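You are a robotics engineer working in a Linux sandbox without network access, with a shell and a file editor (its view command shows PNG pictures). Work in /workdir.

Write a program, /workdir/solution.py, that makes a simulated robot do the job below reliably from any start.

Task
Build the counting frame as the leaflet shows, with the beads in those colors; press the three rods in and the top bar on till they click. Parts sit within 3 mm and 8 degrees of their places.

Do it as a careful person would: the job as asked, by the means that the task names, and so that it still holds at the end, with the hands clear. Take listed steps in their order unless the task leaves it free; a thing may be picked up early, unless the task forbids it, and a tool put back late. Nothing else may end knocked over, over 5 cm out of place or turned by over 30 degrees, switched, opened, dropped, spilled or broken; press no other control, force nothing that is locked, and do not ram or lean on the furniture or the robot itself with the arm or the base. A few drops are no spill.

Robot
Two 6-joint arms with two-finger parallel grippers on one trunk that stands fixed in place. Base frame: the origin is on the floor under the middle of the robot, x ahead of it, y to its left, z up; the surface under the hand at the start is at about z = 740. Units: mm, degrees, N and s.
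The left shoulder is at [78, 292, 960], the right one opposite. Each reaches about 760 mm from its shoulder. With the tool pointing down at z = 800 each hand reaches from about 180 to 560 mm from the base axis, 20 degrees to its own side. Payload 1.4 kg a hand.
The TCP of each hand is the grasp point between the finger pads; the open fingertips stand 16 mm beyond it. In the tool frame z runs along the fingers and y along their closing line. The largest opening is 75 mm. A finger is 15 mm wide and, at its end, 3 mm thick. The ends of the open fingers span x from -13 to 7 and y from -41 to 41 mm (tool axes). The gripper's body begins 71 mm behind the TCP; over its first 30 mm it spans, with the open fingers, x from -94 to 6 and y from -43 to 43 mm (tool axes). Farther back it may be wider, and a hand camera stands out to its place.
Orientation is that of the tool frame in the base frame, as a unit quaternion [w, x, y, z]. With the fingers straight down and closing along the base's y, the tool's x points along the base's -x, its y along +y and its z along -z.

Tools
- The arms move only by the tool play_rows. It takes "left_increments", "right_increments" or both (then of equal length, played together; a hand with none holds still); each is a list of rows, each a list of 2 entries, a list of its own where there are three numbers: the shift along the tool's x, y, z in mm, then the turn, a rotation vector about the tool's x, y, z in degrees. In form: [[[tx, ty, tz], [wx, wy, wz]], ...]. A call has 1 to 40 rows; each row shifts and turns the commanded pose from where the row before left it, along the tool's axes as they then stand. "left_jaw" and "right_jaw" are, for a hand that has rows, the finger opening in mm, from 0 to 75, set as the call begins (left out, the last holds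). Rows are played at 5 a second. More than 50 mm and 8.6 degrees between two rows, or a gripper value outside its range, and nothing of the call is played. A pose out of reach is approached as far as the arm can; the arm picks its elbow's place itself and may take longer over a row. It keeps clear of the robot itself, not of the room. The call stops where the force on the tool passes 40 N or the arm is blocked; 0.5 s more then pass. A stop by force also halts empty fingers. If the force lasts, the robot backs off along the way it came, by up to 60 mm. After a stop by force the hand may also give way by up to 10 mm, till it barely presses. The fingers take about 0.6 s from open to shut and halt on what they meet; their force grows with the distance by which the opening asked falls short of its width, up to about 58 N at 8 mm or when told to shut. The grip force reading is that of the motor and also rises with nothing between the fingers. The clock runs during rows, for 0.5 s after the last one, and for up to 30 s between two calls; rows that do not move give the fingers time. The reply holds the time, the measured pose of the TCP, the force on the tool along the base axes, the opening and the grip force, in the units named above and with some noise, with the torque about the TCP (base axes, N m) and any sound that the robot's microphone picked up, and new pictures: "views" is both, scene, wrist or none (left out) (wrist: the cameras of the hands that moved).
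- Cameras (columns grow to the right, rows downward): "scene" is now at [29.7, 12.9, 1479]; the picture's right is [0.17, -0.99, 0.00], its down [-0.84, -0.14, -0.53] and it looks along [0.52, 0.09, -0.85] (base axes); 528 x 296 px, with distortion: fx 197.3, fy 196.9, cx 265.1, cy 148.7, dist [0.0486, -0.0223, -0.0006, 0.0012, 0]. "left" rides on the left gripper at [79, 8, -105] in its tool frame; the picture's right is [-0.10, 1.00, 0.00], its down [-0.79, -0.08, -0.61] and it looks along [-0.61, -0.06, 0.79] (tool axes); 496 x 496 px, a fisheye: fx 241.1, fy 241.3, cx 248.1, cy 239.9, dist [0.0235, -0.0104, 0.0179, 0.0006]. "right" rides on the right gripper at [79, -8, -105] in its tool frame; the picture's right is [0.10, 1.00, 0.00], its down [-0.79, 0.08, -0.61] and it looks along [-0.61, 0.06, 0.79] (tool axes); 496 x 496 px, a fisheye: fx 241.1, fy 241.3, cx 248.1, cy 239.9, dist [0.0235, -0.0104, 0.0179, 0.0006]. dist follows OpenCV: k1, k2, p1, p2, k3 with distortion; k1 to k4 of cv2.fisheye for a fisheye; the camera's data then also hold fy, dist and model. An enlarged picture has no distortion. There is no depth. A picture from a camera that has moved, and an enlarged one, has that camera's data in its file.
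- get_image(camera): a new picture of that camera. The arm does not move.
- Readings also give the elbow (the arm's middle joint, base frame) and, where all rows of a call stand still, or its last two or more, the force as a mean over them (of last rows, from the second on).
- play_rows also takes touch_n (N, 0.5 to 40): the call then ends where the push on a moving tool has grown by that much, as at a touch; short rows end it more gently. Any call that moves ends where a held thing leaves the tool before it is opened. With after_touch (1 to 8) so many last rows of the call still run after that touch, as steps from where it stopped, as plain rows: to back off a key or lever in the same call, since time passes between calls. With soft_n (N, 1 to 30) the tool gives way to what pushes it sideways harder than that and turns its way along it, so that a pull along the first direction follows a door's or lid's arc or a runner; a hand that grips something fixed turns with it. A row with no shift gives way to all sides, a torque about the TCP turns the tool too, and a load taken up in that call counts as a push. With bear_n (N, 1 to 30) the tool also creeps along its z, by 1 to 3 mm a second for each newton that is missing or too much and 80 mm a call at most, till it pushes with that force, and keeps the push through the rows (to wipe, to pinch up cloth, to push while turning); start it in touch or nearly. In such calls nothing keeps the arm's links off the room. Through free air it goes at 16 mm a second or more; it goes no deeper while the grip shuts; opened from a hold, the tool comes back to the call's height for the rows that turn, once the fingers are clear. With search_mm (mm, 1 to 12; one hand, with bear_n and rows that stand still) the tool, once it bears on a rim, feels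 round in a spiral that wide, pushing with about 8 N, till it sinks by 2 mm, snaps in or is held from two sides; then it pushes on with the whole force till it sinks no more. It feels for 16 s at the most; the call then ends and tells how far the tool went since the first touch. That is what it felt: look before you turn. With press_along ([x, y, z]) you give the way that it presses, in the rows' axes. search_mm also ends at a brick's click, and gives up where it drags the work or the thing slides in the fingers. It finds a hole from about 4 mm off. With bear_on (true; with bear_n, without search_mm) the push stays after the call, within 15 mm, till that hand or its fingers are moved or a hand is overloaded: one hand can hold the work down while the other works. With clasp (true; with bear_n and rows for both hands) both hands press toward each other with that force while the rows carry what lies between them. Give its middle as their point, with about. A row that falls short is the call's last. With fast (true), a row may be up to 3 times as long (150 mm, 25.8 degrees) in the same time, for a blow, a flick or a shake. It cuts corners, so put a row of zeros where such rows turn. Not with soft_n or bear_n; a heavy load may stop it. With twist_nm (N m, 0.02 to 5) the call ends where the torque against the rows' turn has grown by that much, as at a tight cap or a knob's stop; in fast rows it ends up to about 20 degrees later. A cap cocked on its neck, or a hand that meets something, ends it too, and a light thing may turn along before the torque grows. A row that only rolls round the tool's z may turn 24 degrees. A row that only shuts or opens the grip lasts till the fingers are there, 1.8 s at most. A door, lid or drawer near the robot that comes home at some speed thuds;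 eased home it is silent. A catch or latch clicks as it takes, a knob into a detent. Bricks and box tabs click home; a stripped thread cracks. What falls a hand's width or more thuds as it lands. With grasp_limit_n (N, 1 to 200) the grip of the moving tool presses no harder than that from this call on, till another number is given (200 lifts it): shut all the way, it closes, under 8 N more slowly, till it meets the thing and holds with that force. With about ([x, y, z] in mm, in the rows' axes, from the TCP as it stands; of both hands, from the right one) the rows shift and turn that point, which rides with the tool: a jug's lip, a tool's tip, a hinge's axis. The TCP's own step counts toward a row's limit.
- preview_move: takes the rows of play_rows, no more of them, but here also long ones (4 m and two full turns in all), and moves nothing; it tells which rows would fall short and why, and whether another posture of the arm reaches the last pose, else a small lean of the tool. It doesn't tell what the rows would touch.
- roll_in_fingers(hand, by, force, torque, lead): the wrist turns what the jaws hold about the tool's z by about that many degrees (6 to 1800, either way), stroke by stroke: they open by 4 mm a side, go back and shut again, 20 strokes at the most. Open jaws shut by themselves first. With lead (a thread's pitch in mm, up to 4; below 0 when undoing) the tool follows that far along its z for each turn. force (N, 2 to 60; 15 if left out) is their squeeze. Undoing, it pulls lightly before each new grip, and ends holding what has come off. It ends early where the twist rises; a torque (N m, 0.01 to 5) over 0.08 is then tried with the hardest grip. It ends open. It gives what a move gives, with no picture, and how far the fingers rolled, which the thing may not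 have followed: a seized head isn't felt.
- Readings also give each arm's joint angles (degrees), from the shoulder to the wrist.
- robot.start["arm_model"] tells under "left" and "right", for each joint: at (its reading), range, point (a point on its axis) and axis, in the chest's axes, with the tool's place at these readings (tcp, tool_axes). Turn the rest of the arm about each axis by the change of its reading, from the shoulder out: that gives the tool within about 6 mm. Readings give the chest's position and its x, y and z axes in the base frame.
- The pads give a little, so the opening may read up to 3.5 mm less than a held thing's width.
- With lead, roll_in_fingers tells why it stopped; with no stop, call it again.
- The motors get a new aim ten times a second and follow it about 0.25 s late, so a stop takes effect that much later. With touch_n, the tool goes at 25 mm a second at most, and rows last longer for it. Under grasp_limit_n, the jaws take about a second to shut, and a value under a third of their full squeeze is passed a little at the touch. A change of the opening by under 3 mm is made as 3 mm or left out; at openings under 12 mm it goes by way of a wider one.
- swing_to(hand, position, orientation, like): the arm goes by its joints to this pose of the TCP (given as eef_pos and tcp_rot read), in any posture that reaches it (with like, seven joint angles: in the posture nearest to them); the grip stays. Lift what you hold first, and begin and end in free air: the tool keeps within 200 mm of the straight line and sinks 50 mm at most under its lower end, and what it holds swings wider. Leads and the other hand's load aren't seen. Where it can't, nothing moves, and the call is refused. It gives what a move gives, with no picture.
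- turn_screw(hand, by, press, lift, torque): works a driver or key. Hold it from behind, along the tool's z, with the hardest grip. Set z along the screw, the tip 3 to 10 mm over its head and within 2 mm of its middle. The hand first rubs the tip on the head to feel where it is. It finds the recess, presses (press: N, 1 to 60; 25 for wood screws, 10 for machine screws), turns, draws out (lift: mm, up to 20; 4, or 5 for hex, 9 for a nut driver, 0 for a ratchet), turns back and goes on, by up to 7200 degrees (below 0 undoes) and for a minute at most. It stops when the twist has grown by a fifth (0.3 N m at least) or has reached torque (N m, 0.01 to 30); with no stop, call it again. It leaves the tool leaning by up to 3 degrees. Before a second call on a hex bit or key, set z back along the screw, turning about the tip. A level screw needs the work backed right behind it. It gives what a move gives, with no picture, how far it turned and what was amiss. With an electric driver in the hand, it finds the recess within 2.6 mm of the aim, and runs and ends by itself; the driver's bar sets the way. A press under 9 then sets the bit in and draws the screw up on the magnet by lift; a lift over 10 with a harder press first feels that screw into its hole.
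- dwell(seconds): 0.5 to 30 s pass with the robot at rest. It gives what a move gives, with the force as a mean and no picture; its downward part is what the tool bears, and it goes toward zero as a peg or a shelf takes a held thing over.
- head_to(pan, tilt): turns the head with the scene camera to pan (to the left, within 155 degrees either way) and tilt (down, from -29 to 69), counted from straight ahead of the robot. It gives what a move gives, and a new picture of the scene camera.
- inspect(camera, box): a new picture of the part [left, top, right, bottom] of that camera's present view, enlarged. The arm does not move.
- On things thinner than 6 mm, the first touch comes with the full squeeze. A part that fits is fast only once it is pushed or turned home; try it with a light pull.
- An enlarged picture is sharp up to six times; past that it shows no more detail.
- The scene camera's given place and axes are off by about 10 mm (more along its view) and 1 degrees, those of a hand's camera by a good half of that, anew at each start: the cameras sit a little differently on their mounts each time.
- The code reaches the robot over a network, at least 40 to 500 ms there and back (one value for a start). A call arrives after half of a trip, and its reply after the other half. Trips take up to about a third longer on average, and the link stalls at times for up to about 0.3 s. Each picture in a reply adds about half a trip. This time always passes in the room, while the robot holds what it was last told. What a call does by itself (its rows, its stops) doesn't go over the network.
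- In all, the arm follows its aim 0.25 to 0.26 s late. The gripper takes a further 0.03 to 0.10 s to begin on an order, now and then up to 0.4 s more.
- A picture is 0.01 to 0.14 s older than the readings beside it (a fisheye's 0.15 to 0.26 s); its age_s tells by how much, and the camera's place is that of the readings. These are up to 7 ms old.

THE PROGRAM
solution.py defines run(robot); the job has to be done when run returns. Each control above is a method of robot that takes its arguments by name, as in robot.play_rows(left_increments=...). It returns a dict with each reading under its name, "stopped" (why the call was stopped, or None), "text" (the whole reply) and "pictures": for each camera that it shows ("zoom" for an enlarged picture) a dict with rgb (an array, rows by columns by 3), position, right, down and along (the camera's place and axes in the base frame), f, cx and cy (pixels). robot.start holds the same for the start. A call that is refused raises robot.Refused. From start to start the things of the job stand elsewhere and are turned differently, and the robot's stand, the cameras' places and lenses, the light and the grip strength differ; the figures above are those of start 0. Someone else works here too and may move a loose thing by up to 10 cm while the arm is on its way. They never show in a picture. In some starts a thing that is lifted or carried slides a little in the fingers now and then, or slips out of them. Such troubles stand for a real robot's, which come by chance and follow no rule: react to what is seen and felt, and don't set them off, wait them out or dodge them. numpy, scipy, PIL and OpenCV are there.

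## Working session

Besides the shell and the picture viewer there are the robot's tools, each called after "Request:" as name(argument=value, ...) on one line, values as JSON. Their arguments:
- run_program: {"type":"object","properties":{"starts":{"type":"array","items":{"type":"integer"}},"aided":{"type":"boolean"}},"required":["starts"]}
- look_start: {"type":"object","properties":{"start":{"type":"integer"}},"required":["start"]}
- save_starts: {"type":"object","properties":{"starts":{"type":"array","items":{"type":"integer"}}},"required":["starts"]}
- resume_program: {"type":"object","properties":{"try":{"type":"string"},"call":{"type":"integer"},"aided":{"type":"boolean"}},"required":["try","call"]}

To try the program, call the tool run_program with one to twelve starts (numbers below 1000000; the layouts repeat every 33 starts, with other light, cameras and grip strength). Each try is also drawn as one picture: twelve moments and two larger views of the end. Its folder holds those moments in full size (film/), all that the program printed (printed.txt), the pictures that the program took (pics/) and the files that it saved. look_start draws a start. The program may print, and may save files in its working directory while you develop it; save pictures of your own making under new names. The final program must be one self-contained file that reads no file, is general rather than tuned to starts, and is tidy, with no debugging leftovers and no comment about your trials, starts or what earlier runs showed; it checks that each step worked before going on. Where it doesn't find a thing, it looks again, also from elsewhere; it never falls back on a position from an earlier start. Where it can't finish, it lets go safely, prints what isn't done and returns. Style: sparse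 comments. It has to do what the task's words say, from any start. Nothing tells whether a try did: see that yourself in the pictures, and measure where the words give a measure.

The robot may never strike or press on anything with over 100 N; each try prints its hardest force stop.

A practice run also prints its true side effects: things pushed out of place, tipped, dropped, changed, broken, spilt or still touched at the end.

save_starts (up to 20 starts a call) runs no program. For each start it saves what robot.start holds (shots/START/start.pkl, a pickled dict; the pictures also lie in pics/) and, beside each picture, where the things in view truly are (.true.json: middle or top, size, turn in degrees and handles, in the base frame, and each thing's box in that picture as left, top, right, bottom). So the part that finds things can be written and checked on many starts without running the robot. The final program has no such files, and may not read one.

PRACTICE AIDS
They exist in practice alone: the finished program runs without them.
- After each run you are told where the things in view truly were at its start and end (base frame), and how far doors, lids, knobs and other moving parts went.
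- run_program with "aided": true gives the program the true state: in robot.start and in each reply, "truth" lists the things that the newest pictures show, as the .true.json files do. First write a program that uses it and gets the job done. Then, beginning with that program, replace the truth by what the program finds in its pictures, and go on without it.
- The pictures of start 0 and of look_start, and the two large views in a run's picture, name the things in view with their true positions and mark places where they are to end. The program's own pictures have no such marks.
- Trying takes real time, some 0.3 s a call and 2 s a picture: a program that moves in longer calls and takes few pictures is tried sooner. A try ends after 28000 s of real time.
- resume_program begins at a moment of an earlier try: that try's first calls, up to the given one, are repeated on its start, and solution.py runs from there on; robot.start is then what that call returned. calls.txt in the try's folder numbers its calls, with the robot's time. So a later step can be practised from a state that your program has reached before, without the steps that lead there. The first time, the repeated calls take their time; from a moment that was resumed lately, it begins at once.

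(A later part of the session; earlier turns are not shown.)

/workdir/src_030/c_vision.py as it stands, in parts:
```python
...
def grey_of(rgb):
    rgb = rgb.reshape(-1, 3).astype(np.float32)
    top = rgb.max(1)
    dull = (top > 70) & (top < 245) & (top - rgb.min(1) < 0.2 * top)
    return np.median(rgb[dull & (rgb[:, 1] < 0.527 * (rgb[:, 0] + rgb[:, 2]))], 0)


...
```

```bash
cd /workdir && cat src/a_geom.py src/d_models.py; cat off.py v2.py dev.py
```

```text
"""Builds the counting frame: rods, beads, middle beam, yellow beads, top bar."""
import functools
import itertools

import cv2
import numpy as np
from scipy.spatial import ConvexHull, cKDTree
from scipy.spatial.transform import Rotation

TABLE = 740.0
HANDS = ("left", "right")
SIDE = {"left": 1, "right": -1}
UP = np.array([0.0, 0.0, 1.0])
norm = np.linalg.norm


# ---------------------------------------------------------------- geometry

def spin(axis, degrees):
    c, s = np.cos(np.radians(degrees)), np.sin(np.radians(degrees))
    i, j = (axis + 1) % 3, (axis + 2) % 3
    R = np.eye(3)
    R[i, i], R[i, j], R[j, i], R[j, j] = c, -s, s, c
    return R


def frame(p=(0, 0, 0), R=None):
    T = np.eye(4)
    T[:3, 3] = p
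    if R is not None:
        T[:3, :3] = R
    return T


def flat(x, y, z, yaw=0.0):
    return frame((x, y, z), spin(2, yaw))


def inv(T):
    return frame(-T[:3, :3].T @ T[:3, 3], T[:3, :3].T)


def carry(T, P):
    return np.asarray(P, float) @ T[:3, :3].T + T[:3, 3]


def turn(degrees):
    return cv2.Rodrigues(np.radians(np.array(degrees, float)))[0]


def turn_of(R):
    return np.degrees(Rotation.from_matrix(R).as_rotvec())


def step(v):
    return frame(v[:3], turn(v[3:]))


def step_of(T):
    return np.r_[T[:3, 3], turn_of(T[:3, :3])]


def shifted(T, by):
    return frame(T[:3, 3] + by, T[:3, :3])


def raised(T, by):
    return shifted(T, UP * by)


def between(A, B, s):
    R = A[:3, :3] @ turn(s * turn_of(A[:3, :3].T @ B[:3, :3]))
    return frame((1 - s) * A[:3, 3] + s * B[:3, 3], R)


def yaw_of(T):
    return np.degrees(np.arctan2(T[1, 0], T[0, 0]))


def wrap(a, period=360.0):
    return (a + period / 2) % period - period / 2


def unit(v):
    return v / (norm(v, axis=-1, keepdims=True) + 1e-12)


def lean_of(T):
    return np.degrees(np.arccos(np.clip(T[2, 2], -1, 1)))


def aligning(a, b):
    """The least rotation that takes direction a to direction b."""
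    c = np.cross(a, b)
    return turn(unit(c) * np.degrees(np.arctan2(norm(c), a @ b)))


def circle(r, z, x=0.0, y=0.0, n=32):
    a = np.arange(n) * 2 * np.pi / n
    return np.c_[x + r * np.cos(a), y + r * np.sin(a), np.full(n, float(z))]


def lathe(profile, x=0.0, y=0.0, n=32):
    return np.vstack([circle(r, z, x, y, n) for r, z in profile])


def block(xs, ys, zs):
    return np.array(list(itertools.product(xs, ys, zs)), float)


def oblong(x, y, z):
    return np.array([[-x, -y, z], [x, -y, z], [x, y, z], [-x, y, z]], float)


class Solid:
    """A convex body, for hiding and for clearance."""

    def __init__(self, points):
        planes = np.unique(ConvexHull(points).equations.round(4), axis=0)
        self.points, self.normals, self.offsets = points, planes[:, :3], planes[:, 3]
        self.centre = (points.min(0) + points.max(0)) / 2
        self.radius = norm(points - self.centre, axis=1).max()

    def distance(self, P):
        return (P @ self.normals.T + self.offsets).max(-1)

    def hides(self, eye, P, margin):
        a = self.normals @ eye + self.offsets - margin
        d = (P - eye) @ self.normals.T
        d[np.abs(d) < 1e-9] = 1e-9
        t = -a / d
        enter = np.maximum(np.where(d < 0, t, 0).max(1), 0)
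        leave = np.minimum(np.where(d > 0, t, 1).min(1), 1 - 2.0 / norm(P - eye, axis=1))
        return enter < leave


# ---------------------------------------------------------------- the kit and the gripper

PLATE, SHOULDER, NECK, POST_TOP = 24.0, 101.0, 140.0, 152.0
PITCH, POST_X, DOT_Y = 42.0, 80.0, -31.0
ROD, FERRULE, ROD_FOOT = 138.0, 14.5, 9.3
RACK_PITCH, RACK_FLOOR, RACK_TOP = 44.0, 5.0, 26.0
COLUMNS = ("red", "blue", "green")
HALF_HEIGHT = {"bead": 8.0, "beam": 6.0, "bar": 8.5, "rod": ROD / 2, "foot": 0.0, "rack": 0.0}


class Model:
    """Edges to see it by, solids that hide things, and balls that fill it."""

    def __init__(self, edges, solids, balls=(), blur=0.25):
        self.edges, self.solids, self.blur = edges, [Solid(s) for s in solids], blur
        self.balls = np.vstack(balls) if len(balls) else np.zeros((0, 4))
        points = np.vstack([e.points for e in edges])
        self.centre = (points.min(0) + points.max(0)) / 2
        self.radius = norm(points - self.centre, axis=1).max()

    def balls_at(self, T):
        return np.c_[carry(T, self.balls[:, :3]), self.balls[:, 3]]


def joined(parts):
    """One model of several, each given by its kind and its pose."""
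    edges, solids, balls = [], [], []
    for kind, T in parts:
        edges += [e.moved(T, len(solids)) for e in MODELS[kind].edges]
        solids += [carry(T, s.points) for s in MODELS[kind].solids]
        balls.append(MODELS[kind].balls_at(T))
    return Model(edges, solids, balls)


def balls_in(low, high, r=5.0):
    spans = [np.linspace(a + r, b - r, int(np.ceil((b - a - 2 * r) / 9)) + 1)
             for a, b in zip(low, high)]
    P = block(spans[0], spans[1], spans[2][-1:])
    return np.c_[P, np.full(len(P), r + 0.5)]


def balls_up(x, z0, z1, r):
    z = np.linspace(z0 + r, z1 - r, int((z1 - z0) / 6))
    return np.c_[np.full(len(z), x), np.zeros(len(z)), z, np.full(len(z), r + 0.5)]


def bead_model(colour):
    arc = np.linspace(0, np.pi / 2, 5)
    profile = [(12 + 5 * np.sin(a), s * (3 + 5 * np.cos(a))) for s in (-1, 1) for a in arc]
    edges = [Edge(lathe(profile, n=48), colour)]
    edges += [Edge(circle(6.5, s * 6.7), colour, facing=s * UP, hole=True) for s in (-1, 1)]
    solid = lathe([(14, -8), (17, -4), (17, 4), (14, 8)], n=12)
    return Model(edges, [solid], [np.c_[circle(9, 0, n=8), np.full(8, 8.5)]])


def rod_model(wood="tan", metal="brass", blur=0.25):
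    h = ROD / 2
    profile, joint = [(6, -h), (6, h - 4), (3.5, h)], FERRULE - h
    edges = [Edge(lathe(profile), wood, heights=(joint + 1, h + 1), dense=1.5),
             Edge(lathe([(6, -h), (6, joint)]), metal, heights=(-h - 1, joint - 0.5), dense=2)]
    return Model(edges, [lathe(profile, n=8)], [balls_up(0, -h, h, 6)], blur)


def beam_model():
    edges = []
    for s in (-1, 1):
        edges.append(Edge(oblong(95, 14, 6 * s), "white", facing=s * UP, dense=2))
        for x, r in ((-POST_X, 8.5), (-PITCH, 6.5), (0, 6.5), (PITCH, 6.5), (POST_X, 8.5)):
            edges.append(Edge(circle(r, 6 * s, x), "white", facing=s * UP, hole=True))
    return Model(edges, [block((-95, 95), (-14, 14), (-6, 6))],
                 [balls_in((-95, -14, -6), (95, 14, 6))])


def bar_model():
    body = block((-95, 95), (-14, 14), (-8.5, 8.5))
    return Model([Edge(body, "orange", dense=2.5)], [body],
                 [balls_in((-95, -14, -8.5), (95, 14, 8.5))])


def rack_model():
    body = block((-62, 62), (-18, 18), (0, RACK_TOP))
    return Model([Edge(body, "brown", dense=2)], [body],
                 [balls_in((-62, -18, 0), (62, 18, RACK_TOP))])


def foot_model():
    edges = [Edge(block((-100, 100), (-45, 45), (9, PLATE)), "tan", dense=2)]
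    solids = [block((-100, 100), (-45, 45), (0, PLATE))]
    balls = [balls_in((-100, -45, 0), (100, 45, PLATE))]
    for x in (-POST_X, POST_X):
        for r, z0, z1 in ((10, PLATE, SHOULDER), (8, SHOULDER, NECK), (5, NECK, POST_TOP)):
            profile = [(r, z0), (r, z1 - 1), (r - 1, z1)]
            span = (z0 + (1 if z0 > PLATE else -1), z1 + (1 if z1 == POST_TOP else -2))
            edges.append(Edge(lathe(profile, x), "brown", len(solids), heights=span))
            solids.append(lathe(profile[:2], x, n=10))
            balls.append(balls_up(x, z0 - r, z1 + r / 3, r))
    for i, colour in enumerate(COLUMNS):
        x = (i - 1) * PITCH
        edges.append(Edge(circle(6.25, PLATE, x), "tan", facing=UP, hole=True))
        edges.append(Edge(circle(6.8, PLATE, x, DOT_Y), colour, facing=UP))
    return Model(edges, solids, balls)


def finger_parts(gap):
    """Tip, middle and root of both fingers; a section is z, least x, inner y and thickness."""
    sections = [(16, -4.1, 0, 2.8), (-8, -24.3, 0.5, 7.7), (-45, -57.4, 4.5, 21.8), (-63, -94, 3, 27)]
    corners = [np.array([[x, y, z], [7.8, 0, z], [7.8, t, z], [x, y + 2.5, z]])
               for z, x, y, t in sections]
    return [(np.vstack(corners[i:i + 2]) + [0, gap / 2, 0]) * [1, s, 1]
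            for s in (-1, 1) for i in range(3)]


def finger_model(gap):
    spans = [(-7, 30), (-44, -9), None] * 2
    return Model([Edge(p, "black", heights=s, dense=2)
                  for p, s in zip(finger_parts(gap), spans) if s], [])


@functools.cache
def hand_solids(hand, gap):
    """Fingers, palm, motor and wrist, and last the camera's stalk and the camera."""
    wide = max(44, gap / 2 + 27)
    camera = frame((86, 8 * SIDE[hand], -115), spin(1, -38))
    return [Solid(p) for p in finger_parts(gap) + [
        block((-94, 8), (-wide, wide), (-63, -76)),
        block((-94, 6), (-44, 44), (-76, -96)),
        lathe([(33, -96), (33, -200)], -44, n=10),
        block((-20, 80), (-9, 9), (-109, -121)),
        carry(camera, block((-13, 13), (-13, 13), (-13, 13)))]]


MODELS = {"rod": rod_model(), "beam": beam_model(), "bar": bar_model(), "rack": rack_model(),
          "foot": foot_model(), "loose rod": rod_model("warm", "warm", 0.8),
          **{c: bead_model(c) for c in COLUMNS + ("yellow",)}}


import sys,glob,json,pickle,time
import os
_fs=sorted(glob.glob('src/*.py'))
if os.environ.get('OLD'):
    exec(open('runs/'+os.environ['OLD']+'/solution.py').read());_fs=[f for f in _fs if f[4] in os.environ.get('NEW','')]
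exec(''.join(open(f).read() for f in _fs))
np.set_printoptions(precision=1,suppress=True,linewidth=200)
def data(f):
    d=json.load(open(f[:-4]+'.json'));d['rgb']=cv2.imread(f)[...,::-1];return d
class Fake:
    class Refused(Exception): pass
    def __init__(s,run):
        s.n=int(run.split('start')[1].strip('/'));s.start=pickle.load(open(f'shots/{s.n%33}/start.pkl','rb'))
        s.files=sorted(glob.glob(run+'/pics/*.png'),key=lambda f:int(f.split('/')[-1].split('_')[0]));
        for f in s.files[:3]: s.start['pictures'][f[:-4].split('_')[-1]]=data(f)
        s.files=s.files[4:]
    def get_image(s,camera): return {'pictures':{camera:data(s.files.pop(0))}}
    def inspect(s,camera,box): return {'pictures':{'zoom':data(s.files.pop(0))}}
def truth(n):
    th={}
    for f in glob.glob(f'shots/{n%33}/pics/*.true.json'):
        for t in json.load(open(f))['things']: th[(t['name'],tuple(t['centre']))]=t
    return list(th.values())
def paint(pic,sc=1): return cv2.resize((np.clip(pic.rgb*.6,0,1)*255).astype(np.uint8)[...,::-1],None,fx=sc,fy=sc,interpolation=cv2.INTER_CUBIC).copy()
def draw(img,pic,model,T,screens=(),sc=1,mm=1.2):
    P,uv,n,c=visible_edges(pic,model,T,screens)
    if len(P)<3: return img
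    scale=np.maximum(mm*pic.f[0]/norm(carry(T,P),axis=1),2);o,w=find_edges(pic,uv,n,c,scale,scale.mean()/mm)[:2]
    for a,oo,ww,s in zip(uv,o,w,scale):
        ok=ww>.15 and abs(oo)<max(.9,.45*s)
        cv2.circle(img,tuple((((a+.5)*sc-.5)*16).astype(int)),14,(0,255,0) if ok else (255,0,255),-1,cv2.LINE_AA,4)
    return img
def note(*a): print(*a,end=' ')
class Pics:
    class Refused(Exception): pass
    def __init__(s,run,n):
        s.files=sorted(glob.glob(run+'/pics/*.png'),key=lambda f:int(f.split('/')[-1].split('_')[0]))[4:];s.n=n;s.log=[]
    def get_image(s,camera): s.n+=1;return {'pictures':{camera:data(s.files[s.n-1])}}
    def inspect(s,camera,box): s.n+=1;return {'pictures':{'zoom':data(s.files[s.n-1])}}
def state(run,n,tag='look'):
    """the state before the look that took picture number n (0-based) or the last before"""
    fs=[f for f in sorted(glob.glob(f'{run}/st/p*_{tag}.pkl')) if int(f.split('/')[-1][1:4])<=n]
    job,tag,args=pickle.load(open(fs[-1],'rb'));job.robot=Pics(run,int(fs[-1].split('/')[-1][1:4]))
    for a in job.arms: a.robot=job.robot
    return job,args
def overlay(job,eye,pic,things,sc=1.5):
    img=paint(pic,sc)
    for t in things:
        T=job.relation(eye,pic,t)[0];draw(img,pic,t.model,T,job.screens(eye,pic,t,T),sc)
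    return img
def sheet(ims,cols,f='tmp/m.png'):
    H=max(i.shape[0] for i in ims);W=max(i.shape[1] for i in ims);rows=(len(ims)+cols-1)//cols
    m=np.zeros((rows*H,cols*W,3),np.uint8)
    for k,i in enumerate(ims): m[k//cols*H:k//cols*H+i.shape[0],k%cols*W:k%cols*W+i.shape[1]]=i
    cv2.imwrite(f,m)
def readings(run):
    """for each picture, the last readings of both arms"""
    out=[];last={}
    for k,a,r in pickle.load(open(run+'/log.pkl','rb')):
        if k in('get_image','inspect'): out.append(dict(last))
        else: last.update({k:v for k,v in r.items() if k!='heard'})
    return out
# v2.py sc run:n ... : overlay after a look (zoom only with z)
exec(open('off.py').read())
ims=[];sc=float(sys.argv[1])
for a in sys.argv[2:]:
    run,n=a.split(':')[:2];job,(args,kw)=state('runs/'+run,int(n)-1);arm=args[0]
    try: job.look(*args,**kw)
    except Trouble as e: print(e)
    for pic in job.pics[a.endswith('z'):]: ims.append(overlay(job,arm,pic,set(list(args[1:])),sc*496/pic.size[0]))
    print(a,job.robot.n,arm.name,[t.kind for t in args[1:]],arm.q,arm.pose[:3,3])
sheet(ims,2)


import pickle,time,traceback
np.set_printoptions(precision=0,suppress=True,linewidth=200)
def note(*a): print(*a,end=' ')
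def extra(r): return [l for l in r['text'].split('\n') if l and not l.startswith(('left','right','chest','head','t:','stop','heard: snap'))] or ''
class Log:
    def __init__(s,robot): s.r=robot;s.n=0;s.start=robot.start;s.Refused=robot.Refused;s.log=[('start',{},{k:v for k,v in robot.start.items() if k!='pictures'})]
    def __getattr__(s,n):
        def f(**k):
            r=getattr(s.r,n)(**k);s.log.append((n,k,{a:b for a,b in r.items() if a!='pictures'}))
            s.n+=n in('get_image','inspect')
            if n=='play_rows' and extra(r): note('<'+' '.join(extra(r)).replace('heard: ','')+'>')
            return r
        return f
run0=run
def wrapped(robot): return robot
def run(robot):
    L=Log(wrapped(robot));t=time.time()
    try: run0(L)
    finally: pickle.dump(L.log,open('log.pkl','wb'))
```

```bash
cd /workdir && cat src/e_arm.py; ls runs/ | tr '\n' ' '; ls runs/030_start37 runs/030_start37/pics | head -30; df -h /workdir | tail -1
```

```text
# ---------------------------------------------------------------- arms

DOWN = np.diag([-1.0, 1.0, -1.0])
UPPER, FORE, KINK = 264.0, np.hypot(245, 60), np.degrees(np.arctan2(60, 245))
LIMITS = np.array([[-148, 173], [-88, 118], [2, 155], [-88, 88], [2, 178], [-118, 118]], float)
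FRICTION = np.array([[0.25, 0.17, 0.15, 0.36, 0.36, 0.33], [0, 0.068, 0.08, 0.23, 0.16, 0]])
BACKLASH = np.array([0.19, 0.08, 0.05, 0.06, 0.08, 0.12])
STIFFNESS = np.radians([80, 80, 80, 10, 10, 10])
STILL = [[0, 0, 0], [0, 0, 0]]
GIVE = 0.6  # mm by which the readings sink for each newton that the tool bears

# an arm's unknowns: joint offsets, sag under its weight, seat of its base and camera, and the rest
OFFSETS, SAG, BASE, MOUNT, REST = (slice(i, i + 6) for i in range(0, 30, 6))
WOBBLE = np.array([0.7, 0.7, 0.7, 0.18, 0.18, 0.18])
ERROR_MEAN = np.r_[0, 0.4, 0.4, 0, 0, 0, 0, 0.05, -0.06, 0.6, 1.5, 0, 0, 0, -2, 0, -1.1, 0, np.zeros(12)]
ERROR_SPREAD = np.r_[1.5, 0.6, 0.8, 3.5, 2.5, 3, 0.01, 0.04, 0.1, 0.25, 0.5, 0.01,
                     18, 7, 5, 0.3, 0.4, 1.8, 4, 4, 8, 0.5, 0.5, 0.5, WOBBLE]
MOST_MISREAD = 9.0


class Trouble(Exception):
    """A step did not go as it should."""


def chain(hand, q):
    """The tool's pose, and the shoulder, elbow and two wrist points."""
    s = SIDE[hand]
    R = spin(2, -s * q[0])
    points = [np.array([60, 300 * s, 960]) + R[:, 0] * 20]
    for angle, link in ((q[1], (0, 0, UPPER)), (q[2] - 90, (245, 0, 60)), (q[3] - 90, (0, 0, -74))):
        R = R @ spin(1, angle)
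        points.append(points[-1] + R @ link)
    R = R @ spin(0, s * (q[4] - 90)) @ spin(2, s * q[5])
    return frame(points[-1] + R @ (-44, 0, -166.3), R @ DOWN), points


def solve(hand, T):
    """Joint angles for a pose, and the reach to spare (below zero where there is none)."""
    s = SIDE[hand]
    w = T[:3, 3] - 166.3 * T[:3, 2] - 44 * T[:3, 0] - (60, 300 * s, 960)
    yaw = np.degrees(np.arctan2(w[1], w[0]))
    M = spin(2, -yaw) @ T[:3, :3] @ DOWN
    pitch = np.arctan2(M[0, 2], M[2, 2])
    r, z = np.hypot(w[0], w[1]) - 20 + 74 * np.sin(pitch), w[2] + 74 * np.cos(pitch)
    span = np.hypot(r, z)
    d = np.clip(span, 30, UPPER + FORE - 1e-6)
    lift = np.degrees(np.arctan2(r, z) - np.arccos((UPPER**2 + d * d - FORE**2) / (2 * UPPER * d)))
    bend = 180 + KINK - np.degrees(np.arccos((UPPER**2 + FORE**2 - d * d) / (2 * UPPER * FORE)))
    q = np.array([-s * yaw, lift, bend, np.degrees(pitch) - lift - bend + 180,
                  90 - s * np.degrees(np.arcsin(np.clip(M[1, 2], -1, 1))),
                  s * np.degrees(np.arctan2(M[1, 0], M[1, 1]))])
    room = min((q - LIMITS[:, 0]).min(), (LIMITS[:, 1] - q).min())
    return q, min(UPPER + FORE - span, 4 * (room - 3))


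def mechanics(hand, q, about=(0, 0, 0)):
    """A point of the tool, its motion for a degree of each joint, and the torques of the arm's weight."""
    T, p = chain(hand, q)
    s, point = SIDE[hand], carry(T, about)
    out = spin(2, -s * q[0])
    axes = np.array([-s * UP, *[out[:, 1]] * 3, s * out @ spin(1, q[1:4].sum() - 180)[:, 0], -s * T[:3, 2]])
    levers = np.cross(axes, point - np.array([(60, 300 * s, 960), *p, p[3]]))
    masses = np.array([1.1, 0.95, 0.4, 0.9])[:, None] * 9.81e-3
    centres = np.array(p[1:] + [carry(T, (-44, 0, -130))])
    pitching = [((centres[i:] - p[i]) * masses[i:]).sum(0) @ out[:, 0] for i in range(3)]
    rolling = -s * masses[3, 0] * ((centres[3] - p[3]) @ out[:, 1])
    return point, np.hstack([np.radians(levers), axes]).T, np.array([0, *pitching, rolling, 0])


def misreading(hand, q, x):
    """How far the joints truly stand from their readings."""
    point, J, weight = mechanics(hand, q)
    shift, twist = np.split(x[BASE], 2)
    motion = np.r_[shift + np.cross(np.radians(twist), point - (60, 300 * SIDE[hand], 960)), twist]
    seated = np.linalg.solve(J.T @ J + 1e-4 * np.eye(6), J.T @ motion)
    return x[OFFSETS] + x[SAG] * weight + seated / max(1, np.abs(seated).max() / MOST_MISREAD)


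def bending(hand, q, force, about):
    """How far past q the joints must aim for a point of the tool to push with this force."""
    return np.degrees(mechanics(hand, q, about)[1][:3].T @ force) / 1000 / STIFFNESS


def tool_turn(yaw, tilt):
    """Fingers down and closing level, leaning by tilt toward the heading yaw."""
    return spin(2, yaw) @ spin(1, -tilt) @ DOWN


def pose_read(reply, hand):
    w, x, y, z = reply[hand + "_tcp_rot"]
    return frame(reply[hand + "_eef_pos"], Rotation.from_quat([x, y, z, w]).as_matrix())


class Belief:
    """One Gaussian over the errors of arms and cameras and the places of things."""

    def __init__(self):
        self.x, self.P = np.zeros(0), np.zeros((0, 0))

    def add(self, spread):
        n, k = len(self.x), len(spread)
        self.x, self.P = np.r_[self.x, np.zeros(k)], np.pad(self.P, (0, k))
        index = np.arange(n, n + k)
        self.forget(index, spread)
        return index

    def forget(self, index, spread, keep=0.0):
        self.x[index] *= keep
        self.P[index] *= keep
        self.P[:, index] *= keep
        self.P[index, index] += (1 - keep**2) * np.square(spread)

    def surprise(self, index, J, r):
        S = J @ self.P[np.ix_(index, index)] @ J.T + np.eye(len(r))
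        return r @ np.linalg.solve(S, r)

    def update(self, index, J, r):
        """Takes in that J times the change of x[index] is r, with unit noise."""
        PJ = self.P[:, index] @ J.T
        K = PJ @ np.linalg.inv(J @ PJ[index] + np.eye(len(r)))
        self.x += K @ r
        self.P -= K @ PJ.T
        self.P = (self.P + self.P.T) / 2


class Head:
    name, held = "scene", None

    def __init__(self, start, belief):
        self.belief, self.index = belief, belief.add([7, 7, 14, 0.8, 0.8, 0.8])
        self.grey = grey_of(start["pictures"]["scene"]["rgb"])

    def camera(self, read, x):
        return read @ step(x)


class Arm:
    """One arm. Its poses are true ones: the readings put right by what the camera has shown."""

    def __init__(self, name, robot, belief):
        self.name, self.robot, self.belief = name, robot, belief
        self.index = belief.add(ERROR_SPREAD)
        belief.x[self.index] = ERROR_MEAN
        self.expect_true_ahead()
        data = robot.start["pictures"][name]
        self.grey = grey_of(data["rgb"])
        self.nominal = inv(pose_read(robot.start, name)) @ Picture(data, self.grey).read
        self.command = self.q = solve(name, pose_read(robot.start, name))[0]
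        self.held = self.goal = self.strain = self.way_out = None
        self.clicks = self.tries = 0
        self.lag, self.slack, self.trail = np.zeros(6), np.zeros(6), []
        self.take_in(robot.start)

    def expect_true_ahead(self):
        """The readings of the TCP are nearly true straight ahead of the shoulder."""
        for reach, z in ((300, 800), (440, 880)):
            T = frame((reach, 300 * SIDE[self.name], z), DOWN)
            q, x = solve(self.name, T)[0], self.belief.x[self.index]
            J = [(self.tool(q, x + 0.01 * e) - self.tool(q, x))[:3, 3] / 0.01 for e in np.eye(len(x))]
            self.belief.update(self.index, np.transpose(J) / 2, (T - self.tool(q, x))[:3, 3] / 2)

    def take_in(self, reply):
        """Takes the readings, less the backlash that the way here has taken up."""
        q = solve(self.name, pose_read(reply, self.name))[0]
        trail = np.array([self.q + self.slack] + (self.trail or [q]))
        trail += np.outer(np.linspace(0, 1, len(trail)), q - trail[-1])
        for change in np.diff(trail, axis=0):
            self.slack = np.clip(self.slack + change, -BACKLASH, BACKLASH)
        self.belief.forget(self.index[REST], WOBBLE, np.exp(-norm(q - self.slack - self.q) / 25))
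        self.q, self.reply, self.trail = q - self.slack, reply, []
        self.gap = max(reply[self.name + "_gripper_width"], 0.0)

    def tool(self, q, x):
        return chain(self.name, q + misreading(self.name, q, x))[0] @ step(x[REST])

    def camera(self, read, x):
        q = solve(self.name, read @ inv(self.nominal))[0] - self.slack
        return self.tool(q, x) @ self.mount(x)

    def mount(self, x):
        return self.nominal @ step(x[MOUNT])

    @property
    def pose(self):
        return self.tool(self.q, self.belief.x[self.index])

    def joints(self, T, rounds=4):
        """The readings at which the tool truly is at T, and the reach to spare."""
        x = self.belief.x[self.index]
        true, spare = solve(self.name, T @ inv(step(x[REST])))
        q = true
        for _ in range(rounds if spare > -10 else 0):
            q = true - misreading(self.name, np.maximum(q, (-180, -180, KINK + 4, -180, 4, -180)), x)
        return q, min(spare, 4 * min((q - LIMITS[:, 0]).min() - 2, (LIMITS[:, 1] - q).min() - 2),
                      spare + 4 * min(min(q[2], true[2]) - KINK - 8, 0))

    def band(self, q):
        """How far the command leads each joint as it moves."""
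        return BACKLASH + FRICTION[0] + FRICTION[1] * np.abs(mechanics(self.name, q)[2])

    def rows_through(self, qs, bends=None):
        """Rows through these readings, each led by the lag that friction will cause."""
        if self.strain is None:
            self.goal = self.q
        last, rows = chain(self.name, self.command)[0], []
        for i, q in enumerate(qs):
            band = self.band(q)
            self.lag = np.clip(self.lag + 4 * (q - self.goal), -band, band)
            self.goal, self.strain = q, None if bends is None else bends[i]
            self.command = q + self.lag + (0 if bends is None else bends[i])
            self.trail.append(q)
            aim = chain(self.name, self.command)[0]
            size = step_of(inv(last) @ aim)
            n = int(max(norm(size[:3]) / 48, norm(size[3:]) / 8.3)) + 1
            for T in [between(last, aim, (k + 1) / n) for k in range(n)]:
                v = step_of(inv(last) @ T)
                rows.append([v[:3].tolist(), v[3:].tolist()])
                last = T
        return rows

    def go(self, qs, jaw=None):
        """Moves through these readings; what it misses by corrects the idea of the commanded pose."""
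        self.play(self.rows_through(qs) + [STILL], jaw)
        short = (self.goal - self.q) * (np.abs(self.lag) > self.band(self.goal) - 0.02)
        size = norm(mechanics(self.name, self.q)[1][:3] @ short)
        self.command = self.command - 0.35 * short / max(1, size / 5)

    def press(self, stages, about=(0, 0, 0)):
        """Goes through stages of pose, force at a point of the tool, and rows to get there."""
        q = self.q if self.strain is None else self.goal
        bend, qs, bends = np.zeros(6) if self.strain is None else self.strain, [], []
        for T, force, rows in stages:
            q1 = self.joints(T)[0]
            bend1 = bending(self.name, q1, np.array(force, float), about)
            qs += list(np.linspace(q, q1, rows + 1)[1:])
            bends += list(np.linspace(bend, bend1, rows + 1)[1:])
            q, bend = q1, bend1
        self.play(self.rows_through(qs, bends))

    def play(self, rows, jaw=None):
        options = {} if jaw is None else {self.name + "_jaw": float(np.clip(jaw, 0, 75))}
        for i in range(0, len(rows), 40):
            reply = self.robot.play_rows(**{self.name + "_increments": rows[i:i + 40]}, **options)
            self.clicks += any(sound in str(reply.get("heard")) for sound in ("click", "snap"))
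            why = reply["stopped"] or next((v for key, v in reply.items() if "out of reach" in key), None)
            if why:
                self.trail = []
                self.take_in(reply)
                self.command, self.lag, self.strain = self.q, np.zeros(6), None
                raise Trouble(f"the {self.name} arm stopped: {why}")
        self.take_in(reply)

    def wait(self, rows=3, jaw=None):
        self.play([STILL] * rows, jaw)

    def line(self, T, pace=12.0):
        """Goes straight to T by so many mm a row."""
        start = self.pose
        size = step_of(inv(start) @ T)
        n = int(max(norm(size[:3]) / pace, norm(size[3:]) / 4)) + 1
        self.go([self.joints(between(start, T, s))[0] for s in [*np.arange(1, n) / n, 1 - 0.25 / n, 1]])

    def bearing(self):
        """The upward force on the tool, as a mean at rest."""
        self.wait(4)
        return self.reply[self.name + "_force"][2]

    def grips(self, thing):
        return -4.5 < self.gap - WIDTH[thing.shape] < 2.5

    def miss(self, T, about=(0, 0, 0)):
        return carry(T, about) - carry(self.pose, about)


003_start0 004_start0 005_start0 006_start0 007_start3 008_start0 008_start1 008_start17 008_start4 008_start8 008_start9 009_start0 010_start0 011_start0 012_start0 013_start0 014_start0 015_start0 016_start0 017_start0 018_start0 019_start1 019_start2 019_start3 019_start5 020_start1 020_start3 020_start5 020_start6 021_start8 022_start1 022_start3 022_start5 022_start6 022_start8 022_start9 023_start10 023_start11 023_start12 023_start13 023_start14 023_start15 023_start16 023_start4 023_start5 023_start6 023_start7 023_start8 024_start10 024_start11 024_start16 024_start17 024_start18 024_start19 024_start2 024_start5 024_start7 024_start8 025_start33 025_start34 025_start35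 025_start37 025_start38 025_start41 025_start44 025_start45 025_start47 025_start50 025_start51 025_start52 026_start11 026_start34 026_start35 026_start37 026_start41 026_start44 026_start5 026_start52 027_start33 027_start34 027_start35 027_start36 027_start39 027_start40 027_start42 027_start43 027_start46 027_start50 027_start51 027_start52 028_start66 028_start67 028_start68 028_start70 028_start71 028_start74 028_start77 028_start78 028_start80 028_start81 028_start82 028_start85 029_start20 029_start21 029_start22 029_start23 029_start24 029_start25 029_start26 029_start27 029_start28 029_start29 029_start30 029_start31 030_start22 030_start26 030_start27 030_start32 030_start37 030_start41 030_start44 030_start48 030_start49 030_start54 030_start59 030_start60 runs/030_start37:
calls.txt
film
film.png
log.pkl
pics
printed.txt
solution.py
st

runs/030_start37/pics:
000_left.json
000_left.png
000_right.json
000_right.png
000_scene.json
000_scene.png
004_scene.json
004_scene.png
005_scene.json
005_scene.png
006_zoom.json
006_zoom.png
007_zoom.json
007_zoom.png
008_zoom.json
008_zoom.png
009_zoom.json
009_zoom.png
010_zoom.json
/dev/vda        252G  7.1G   75G   9% /
```

```bash
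cd /workdir && cat > an60.py <<'EOF'
exec(open('off.py').read())
# grey levels of the cameras over the runs that still have pictures
for run in sorted(glob.glob('runs/0[23]*')):
    fs=sorted(glob.glob(run+'/pics/*.png'),key=lambda f:int(f.split('/')[-1].split('_')[0]))
    if len(fs)<30: continue
    out=[]
    for cam in ('scene','left','right'):
        g=[f for f in fs if f.endswith(cam+'.png')]
        gs=[]
        for f in g[:1]+g[1:5:3]+g[8::max(1,len(g)//4)]:
            im=cv2.imread(f)[...,::-1]
            gs.append((grey_of(im),(im.max(2)>=250).mean()))
        out.append(cam[0]+':'+str(gs[0][0].astype(int))+' '+' '.join(f'{x[0][1]:.0f}/{100*x[1]:.0f}' for x in gs))
    print(run[5:],' | '.join(out))
EOF
python an60.py
```

```text
024_start10 s:[138 136 131] 136/0 131/0 132/0 131/0 132/0 | l:[157 160 159] 160/0 164/1 167/0 184/1 167/2 | r:[155 157 154] 157/1 165/2 161/3 194/6 167/2 161/0 171/1
024_start11 s:[154 156 149] 156/1 153/0 153/0 | l:[157 157 149] 157/1 153/0 169/0 172/6 174/3 171/2 | r:[161 168 166] 168/1 161/0 152/0 171/0 172/2 162/0 175/0
024_start16 s:[147 142 132] 142/6 170/5 | l:[151 161 161] 161/0 167/1 174/1 187/8 181/1 182/0 | r:[157 158 153] 158/1 170/3 178/6 178/2 159/10 175/1 166/6
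024_start17 s:[143 141 137] 141/0 141/0 141/0 141/0 | l:[156 158 156] 158/0 162/1 145/0 168/0 132/0 158/0 159/0 | r:[142 142 139] 142/0 134/0 131/0 137/0 152/0 148/0 133/0
024_start18 s:[162 157 146] 157/0 161/0 160/0 159/0 159/0 | l:[169 162 150] 162/11 163/8 183/16 | r:[168 161 149] 161/0 137/0 142/0 156/2 156/0 174/0
024_start19 s:[159 156 156] 156/3 150/0 151/0 150/0 150/0 | l:[116 122 126] 122/0 119/0 134/0 130/0 145/0 163/0 177/1 | r:[110 112 112] 112/0 111/0 121/0 136/0 145/0 141/0 117/0
024_start2 s:[149 148 141] 148/0 148/0 148/0 149/0 150/0 | l:[156 159 160] 159/0 150/0 162/0 178/5 162/3 165/5 141/0 | r:[154 152 151] 152/1 139/0 150/0 170/1 129/0 130/1 169/2
024_start5 s:[183 183 180] 183/5 177/6 179/5 | l:[174 176 174] 176/2 180/2 186/4 184/3 176/0 173/2 156/0 | r:[167 179 176] 179/0 176/0 189/2 179/1 200/13 173/1 178/0
024_start7 s:[151 158 159] 158/5 158/1 158/1 158/1 159/1 | l:[154 161 166] 161/1 154/0 167/0 154/0 174/2 167/1 167/1 | r:[161 171 174] 171/1 163/0 178/4 162/0 165/4 156/0 165/1
024_start8 s:[151 151 148] 151/0 152/0 154/0 | l:[143 150 150] 150/0 166/0 159/0 185/1 182/0 | r:[178 179 171] 179/2 165/1 176/2 186/2 182/2 156/1 171/1
025_start33 s:[144 149 144] 149/0 147/0 | l:[138 142 142] 142/0 158/0 171/1 | r:[169 172 173] 172/2 179/3 166/1 168/0 180/0 168/2
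025_start34 s:[143 150 146] 150/0 148/0 | l:[139 138 130] 138/0 145/0 148/0 | r:[140 141 134] 141/0 148/0 153/0 153/0 157/0 164/0
025_start35 s:[139 139 133] 139/0 137/0 137/0 137/0 137/0 | l:[144 151 148] 151/0 157/0 153/0 140/0 145/0 166/0 | r:[140 145 140] 145/0 140/0 152/0 142/0 153/0 152/0 158/0
025_start37 s:[158 151 136] 151/3 145/0 | l:[130 130 121] 130/0 141/0 149/0 | r:[108 104  97] 104/18 198/10 190/17 199/29 204/27 201/24
025_start38 s:[139 150 156] 150/0 154/0 | l:[171 180 182] 180/2 170/0 188/5 | r:[195 204 216] 204/9 181/2 197/11 174/2 190/3 178/4
025_start41 s:[187 182 172] 182/5 166/4 | l:[157 160 157] 160/1 170/1 167/0 | r:[183 184 177] 184/2 173/2 187/7 196/5 183/7 195/15
025_start44 s:[160 157 144] 157/3 155/0 | l:[154 157 150] 157/0 174/2 159/0 | r:[160 158 149] 158/1 157/0 164/2 166/2 164/0 168/1
025_start45 s:[152 150 141] 150/0 149/0 | l:[157 168 166] 168/1 162/0 169/0 | r:[171 175 169] 175/3 175/3 186/6 182/1 191/8 185/2
025_start47 s:[154 151 145] 151/0 146/0 | l:[152 152 151] 152/1 148/0 161/2 | r:[145 149 150] 149/0 149/0 145/0 165/1 158/0 168/1
025_start50 s:[180 177 160] 177/4 174/3 | l:[149 150 141] 150/0 160/0 157/0 | r:[200 201 186] 201/10 209/13 220/22 221/27 222/26 210/17
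025_start51 s:[136 135 133] 135/0 135/0 | l:[133 137 142] 137/0 129/0 139/0 | r:[149 151 148] 151/0 157/2 163/2 164/1 143/0 154/0
025_start52 s:[138 143 138] 143/2 148/0 148/0 | l:[155 159 155] 159/1 145/0 168/0 | r:[148 146 140] 146/0 160/1 161/3 161/1 157/0 174/0 171/2
026_start11 s:[154 156 149] 156/1 153/0 | l:[157 157 149] 157/1 153/0 170/0 | r:[161 168 166] 168/1 161/0 152/0 177/1 171/0 183/3
026_start34 s:[143 150 146] 150/0 148/0 | l:[139 138 130] 138/0 145/0 147/0 | r:[140 141 134] 141/0 148/0 153/0 153/0 158/0 160/0
026_start35 s:[139 139 133] 139/0 137/0 | l:[144 151 148] 151/0 157/0 153/0 | r:[140 145 140] 145/0 140/0 153/0 151/0 164/0 152/0
026_start37 s:[158 151 136] 151/3 145/0 | l:[130 130 121] 130/0 141/0 149/0 | r:[108 104  97] 104/18 198/10 190/17 212/35 210/29 209/27
026_start41 s:[187 182 172] 182/5 166/4 | l:[157 160 157] 160/1 170/1 167/0 | r:[183 184 177] 184/2 172/2 187/7 195/7 185/8 203/10
026_start44 s:[160 157 144] 157/3 154/0 | l:[154 157 150] 157/0 174/2 159/0 | r:[160 158 149] 158/1 157/0 164/2 159/1 176/3 166/2
026_start5 s:[183 183 180] 183/5 177/6 | l:[174 176 174] 176/2 177/1 177/0 | r:[167 179 176] 179/0 189/3 189/2 168/0 185/0 177/1
026_start52 s:[138 143 138] 143/2 148/0 | l:[155 159 155] 159/1 145/0 168/0 | r:[148 146 140] 146/0 160/1 161/3 179/5 169/1 164/0
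027_start33 s:[144 149 144] 149/0 147/0 | l:[138 142 142] 142/0 158/0 171/1 157/0 174/0 171/0 177/0 | r:[169 172 173] 172/2 179/3 166/1 170/0 173/1 189/1 154/0
027_start34 s:[143 150 146] 150/0 148/0 | l:[139 138 130] 138/0 145/0 148/0 146/0 154/0 153/0 | r:[140 141 134] 141/0 148/0 153/0 164/0 173/0 145/0 163/0
027_start35 s:[139 139 133] 139/0 137/0 | l:[144 151 148] 151/0 157/0 154/0 144/0 164/0 177/1 | r:[140 145 140] 145/0 140/0 152/0 164/0 125/0 141/0 149/0
027_start36 s:[131 144 154] 144/3 148/0 148/0 | l:[143 147 150] 147/1 133/0 153/0 140/0 153/0 145/0 167/2 | r:[128 134 139] 134/0 135/0 125/0 138/0 146/0 134/0
027_start39 s:[158 160 151] 160/7 162/2 | l:[126 120 112] 120/0 127/0 128/0 132/0 | r:[146 142 132] 142/0 141/0 143/0 153/0 160/2 139/1 160/0
027_start40 s:[161 161 154] 161/6 162/2 | l:[156 150 142] 150/0 154/0 146/0 | r:[168 166 159] 166/1 166/3 166/0 171/3 155/1 165/0 169/2
027_start42 s:[155 150 143] 150/3 146/0 | l:[166 165 161] 165/1 158/1 166/1 168/0 165/0 162/2 | r:[147 147 144] 147/0 149/0 155/1 151/0 144/0 165/0 164/0
027_start43 s:[139 144 140] 144/0 145/0 | l:[146 153 154] 153/0 173/2 168/0 175/0 180/1 157/0 | r:[143 147 141] 147/0 152/0 160/0 163/0 158/1 162/0 166/0
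027_start46 s:[141 144 140] 144/3 149/1 | l:[171 164 157] 164/8 164/5 176/7 155/10 176/14 174/7 | r:[154 155 153] 155/1 155/3 154/0 158/0 164/1 163/1 180/4
027_start50 s:[180 177 160] 177/4 174/3 | l:[149 150 141] 150/0 160/0 157/0 158/0 171/0 154/0 | r:[200 201 186] 201/10 208/12 221/21 211/19 209/33 202/7 203/22
027_start51 s:[136 135 133] 135/0 135/0 | l:[133 137 142] 137/0 129/0 139/0 143/0 115/0 169/2 129/0 | r:[149 151 148] 151/0 157/2 164/2 166/2 130/0 152/2 172/3
027_start52 s:[138 143 138] 143/2 148/0 | l:[155 159 155] 159/1 145/0 168/0 154/0 152/0 180/1 | r:[148 146 140] 146/0 160/1 162/3 165/0 158/0 145/0 161/0
028_start66 s:[178 176 170] 176/7 172/5 172/5 172/5 | l:[165 163 157] 163/0 163/0 164/0 160/0 162/0 164/0 158/0 | r:[188 191 181] 191/6 165/0 180/7 193/19 181/9 173/3 158/2
028_start67 s:[157 150 143] 150/2 155/0 155/0 | l:[151 148 137] 148/0 148/0 150/0 | r:[166 153 144] 153/1 169/3 161/2 165/2 173/5 162/0
028_start68 s:[153 146 134] 146/2 146/0 147/0 | l:[139 136 121] 136/0 140/0 134/0 | r:[167 164 151] 164/0 158/1 150/0 178/1 157/0 138/1
028_start70 s:[162 157 145] 157/0 152/0 151/0 | l:[161 161 156] 161/0 174/2 199/16 | r:[172 162 151] 162/2 186/6 175/12 172/11 179/9 156/1
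028_start71 s:[165 158 152] 158/4 155/1 155/1 156/1 | l:[160 164 166] 164/1 168/1 173/1 162/1 159/0 171/0 165/3 | r:[180 176 175] 176/3 166/1 179/3 172/1 154/0 175/4 175/1
028_start74 s:[167 172 168] 172/3 165/2 166/2 | l:[158 161 159] 161/1 156/0 173/2 | r:[173 177 169] 177/0 161/0 187/6 195/2 189/0 138/0
028_start77 s:[152 163 165] 163/4 167/2 167/2 166/2 167/2 | l:[174 175 176] 175/6 175/3 184/4 151/0 172/7 165/3 186/8 | r:[155 159 162] 159/0 156/0 162/0 161/0 149/2 164/0 175/2
028_start78 s:[137 147 143] 147/0 147/0 148/0 | l:[148 153 149] 153/1 144/0 165/0 172/0 148/0 179/1 | r:[132 138 136] 138/0 138/0 147/0 172/0 145/0 163/0 160/0
028_start80 s:[166 161 146] 161/7 162/3 162/3 162/3 163/3 | l:[182 178 164] 178/3 186/6 183/4 173/8 194/9 174/10 | r:[183 181 166] 181/3 182/4 171/2 177/10 184/7 185/2 174/1
028_start81 s:[145 145 142] 145/0 146/0 146/0 147/0 | l:[153 145 132] 145/1 148/1 150/0 157/2 159/6 136/2 | r:[134 138 140] 138/0 129/0 137/0 135/0 162/0 158/0 137/0
028_start82 s:[141 145 149] 145/5 153/0 153/0 153/0 153/0 153/0 | l:[147 146 142] 146/0 150/0 144/0 | r:[132 136 134] 136/0 149/0 139/0 152/0 156/0 174/0
028_start85 s:[166 166 155] 166/11 178/8 179/7 181/7 181/7 | l:[146 148 141] 148/0 139/0 153/0 179/0 161/0 167/0 | r:[147 160 159] 160/0 155/0 163/0 165/0 151/0 153/1 165/0
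029_start20 s:[148 154 160] 154/3 145/1 | l:[138 136 139] 136/0 141/0 136/0 142/0 142/0 132/0 | r:[142 147 154] 147/0 151/0 137/0 168/3 164/6 150/1 157/1
029_start21 s:[147 154 153] 154/0 153/0 | l:[162 172 174] 172/1 174/1 190/4 202/10 186/5 198/5 | r:[167 169 169] 169/0 168/1 167/0 135/0 149/0 164/4 146/0
029_start22 s:[145 142 137] 142/2 145/0 | l:[149 147 142] 147/0 162/1 151/0 155/1 161/1 | r:[148 150 141] 150/0 171/2 176/6 170/0 171/2 161/2 172/0
029_start23 s:[141 136 126] 136/0 137/0 137/0 | l:[136 135 131] 135/0 134/0 144/0 152/0 | r:[159 154 143] 154/1 160/2 169/4 169/2 174/3 135/1 156/2
029_start24 s:[169 163 151] 163/3 164/0 | l:[176 166 155] 166/0 166/1 186/9 152/0 157/1 175/2 | r:[164 158 146] 158/0 174/2 172/0 180/1 176/4 170/9 186/5
029_start25 s:[155 156 153] 156/6 161/1 | l:[139 140 136] 140/0 156/0 143/0 144/0 156/0 172/3 | r:[127 133 131] 133/0 133/0 133/0 148/0 150/0 118/0 146/0
029_start26 s:[156 158 156] 158/1 155/0 155/0 155/0 | l:[158 156 155] 156/0 151/0 152/0 140/0 151/0 158/0 154/0 | r:[167 162 157] 162/1 157/2 154/0 160/0 142/2 169/5 155/0
029_start27 s:[148 146 139] 146/0 142/0 143/0 143/0 | l:[166 166 161] 166/1 151/0 170/1 154/0 157/0 150/0 161/0 | r:[147 149 143] 149/0 150/0 154/0 156/0 140/0 149/0 154/0
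029_start28 s:[147 151 144] 151/8 166/4 | l:[170 172 166] 172/3 166/1 156/0 | r:[148 155 152] 155/0 144/0 154/0 163/0 166/2 144/0 147/0
029_start29 s:[148 151 148] 151/0 145/0 | l:[149 159 160] 159/0 153/0 159/0 181/3 150/0 162/0 156/0 | r:[153 157 153] 157/0 157/1 165/1 143/0 173/1 157/0
029_start30 s:[160 154 147] 154/6 157/2 | l:[177 173 168] 173/4 174/4 156/0 190/12 172/7 187/9 174/5 | r:[170 169 166] 169/3 169/2 170/2 173/1 184/7 168/8 149/1
029_start31 s:[139 144 142] 144/4 152/0 | l:[138 143 144] 143/0 151/0 146/0 | r:[158 151 146] 151/0 149/0 168/10 171/1 154/4 166/0 162/1
030_start22 s:[145 142 137] 142/2 145/0 | l:[149 147 142] 147/0 162/1 152/0 142/0 152/0 | r:[148 150 141] 150/0 171/2 175/6 170/0 161/1 148/1 176/4
030_start26 s:[156 158 156] 158/1 155/0 | l:[158 156 155] 156/0 151/0 152/0 163/8 136/0 152/0 163/0 | r:[167 162 157] 162/1 157/2 154/0 168/2 161/2 169/0 146/2
030_start27 s:[148 146 139] 146/0 142/0 | l:[166 166 161] 166/1 151/0 170/1 154/0 143/0 160/0 145/0 | r:[147 149 143] 149/0 151/0 154/0 147/0 147/0 176/2 174/0
030_start32 s:[164 164 152] 164/4 161/1 | l:[163 157 144] 157/2 166/2 160/1 162/2 171/0 | r:[167 168 154] 168/1 164/0 180/8 177/0 191/0 179/2 185/0
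030_start37 s:[158 151 136] 151/3 145/0 147/0 147/0 147/0 | l:[130 130 121] 130/0 141/0 149/0 | r:[108 104  97] 104/18 198/10 190/17 211/34 199/14 187/16 212/18
030_start41 s:[187 182 172] 182/5 166/4 | l:[157 160 157] 160/1 170/1 167/0 176/0 156/0 | r:[183 184 177] 184/2 173/2 187/7 180/6 201/13 188/11 203/12
030_start44 s:[160 157 144] 157/3 155/0 | l:[154 157 150] 157/0 174/2 159/0 150/0 156/1 | r:[160 158 149] 158/1 157/0 164/2 173/2 166/1 158/1 183/6
030_start48 s:[143 139 130] 139/0 141/0 | l:[148 147 141] 147/0 146/0 158/0 151/0 157/0 | r:[174 169 158] 169/5 163/4 177/10 180/9 181/11 174/6 166/2
030_start49 s:[169 165 154] 165/2 165/0 166/0 | l:[184 174 157] 174/5 177/6 186/11 161/8 156/1 154/0 | r:[203 199 191] 199/13 196/9 184/10 208/28 178/3 176/11 208/7
030_start54 s:[151 154 150] 154/0 145/0 145/0 | l:[142 144 144] 144/0 141/0 153/0 154/0 130/0 158/0 | r:[141 149 147] 149/0 139/0 140/0 125/0 151/0 158/0 150/0
030_start59 s:[152 153 147] 153/0 142/0 | l:[136 145 153] 145/0 140/0 160/0 131/0 142/0 157/0 142/0 | r:[142 144 140] 144/0 142/0 134/0 150/1 153/0 136/0 148/0
030_start60 s:[153 155 150] 155/1 155/0 | l:[176 181 178] 181/4 199/9 197/15 175/11 178/11 178/5 175/5 | r:[160 164 160] 164/0 144/0 136/0 158/0 155/0 136/0 151/1
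```

```bash
cd /workdir && cat runs/030_start37/printed.txt | tail -22 | cut -c1-600; python v2.py 1 030_start37:115 030_start37:117; ls runs/030_start37/pics | grep png | sed -n '112,126p'
```

```text
|0 s1.8:1:1 k12 pin-0.1,0.1 F14 |1 s1.8:1:2 k12 pin-0.4,-1.4 F18 |2 s1.8:1:2 k11 pin-0.2,1.7 F14 |3 |4 |5 |6 |7 |8 |9 |10 |11 |12 |13 |14 |15 |16 |17 |18 |19 ba59 retry bar p117 
  !! #440 p117 the bar part is not where it was !! retry bar p118 retry bar p127 
  !! #455 p127 the bar part is not where it was !! retry bar p128 lay [430. -20.] retry bar p136 retry bar p137 found bar [346. -71. 749.] 0 
  !! #475 p137 the bar part is not where it was !! retry bar p147 
  !! #496 p147 the bar part is not where it was !! retry bar p148 retry bar p157 
  !! #511 p157 the bar part is not where it was !! retry bar p158 lay [430. -20.] retry bar p166 
  !! #526 p166 the right arm stopped: row 6 (row 6: joint 4 at its end (1 is at the shoulder); short by 10.0 mm and 0.0 degrees) !! retry bar p167 lay [454. -68.] retry bar p175 retry bar p176 d13 ba60 retry bar p179 
  !! #557 p179 the bar part is not where it was !! retry bar p180 retry foot p189 
  !! #572 p189 the foot part is not where it was !! ba51 lay [430. -20.] retry bar p198 retry bar p199 
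  !! #592 p199 the bar part is not where it was !! Not finished, as the bar part is not where it was. Still to be fitted: bar
ba59 030_start37:115 115 right ['bar'] [ 26.   37.8 100.7  48.8 103.1 -62.3] [ 399.1 -219.9  803.8]
retry bar p117 the bar part is not where it was
030_start37:117 117 right ['bar', 'foot'] [ 0.9 54.1 42.4 82.6 74.8 93.6] [ 549.1 -207.5  924.6]
455_right.png
456_zoom.png
458_right.png
465_right.png
466_zoom.png
476_right.png
477_zoom.png
479_right.png
486_right.png
487_zoom.png
491_right.png
493_scene.png
494_zoom.png
495_zoom.png
496_zoom.png
```

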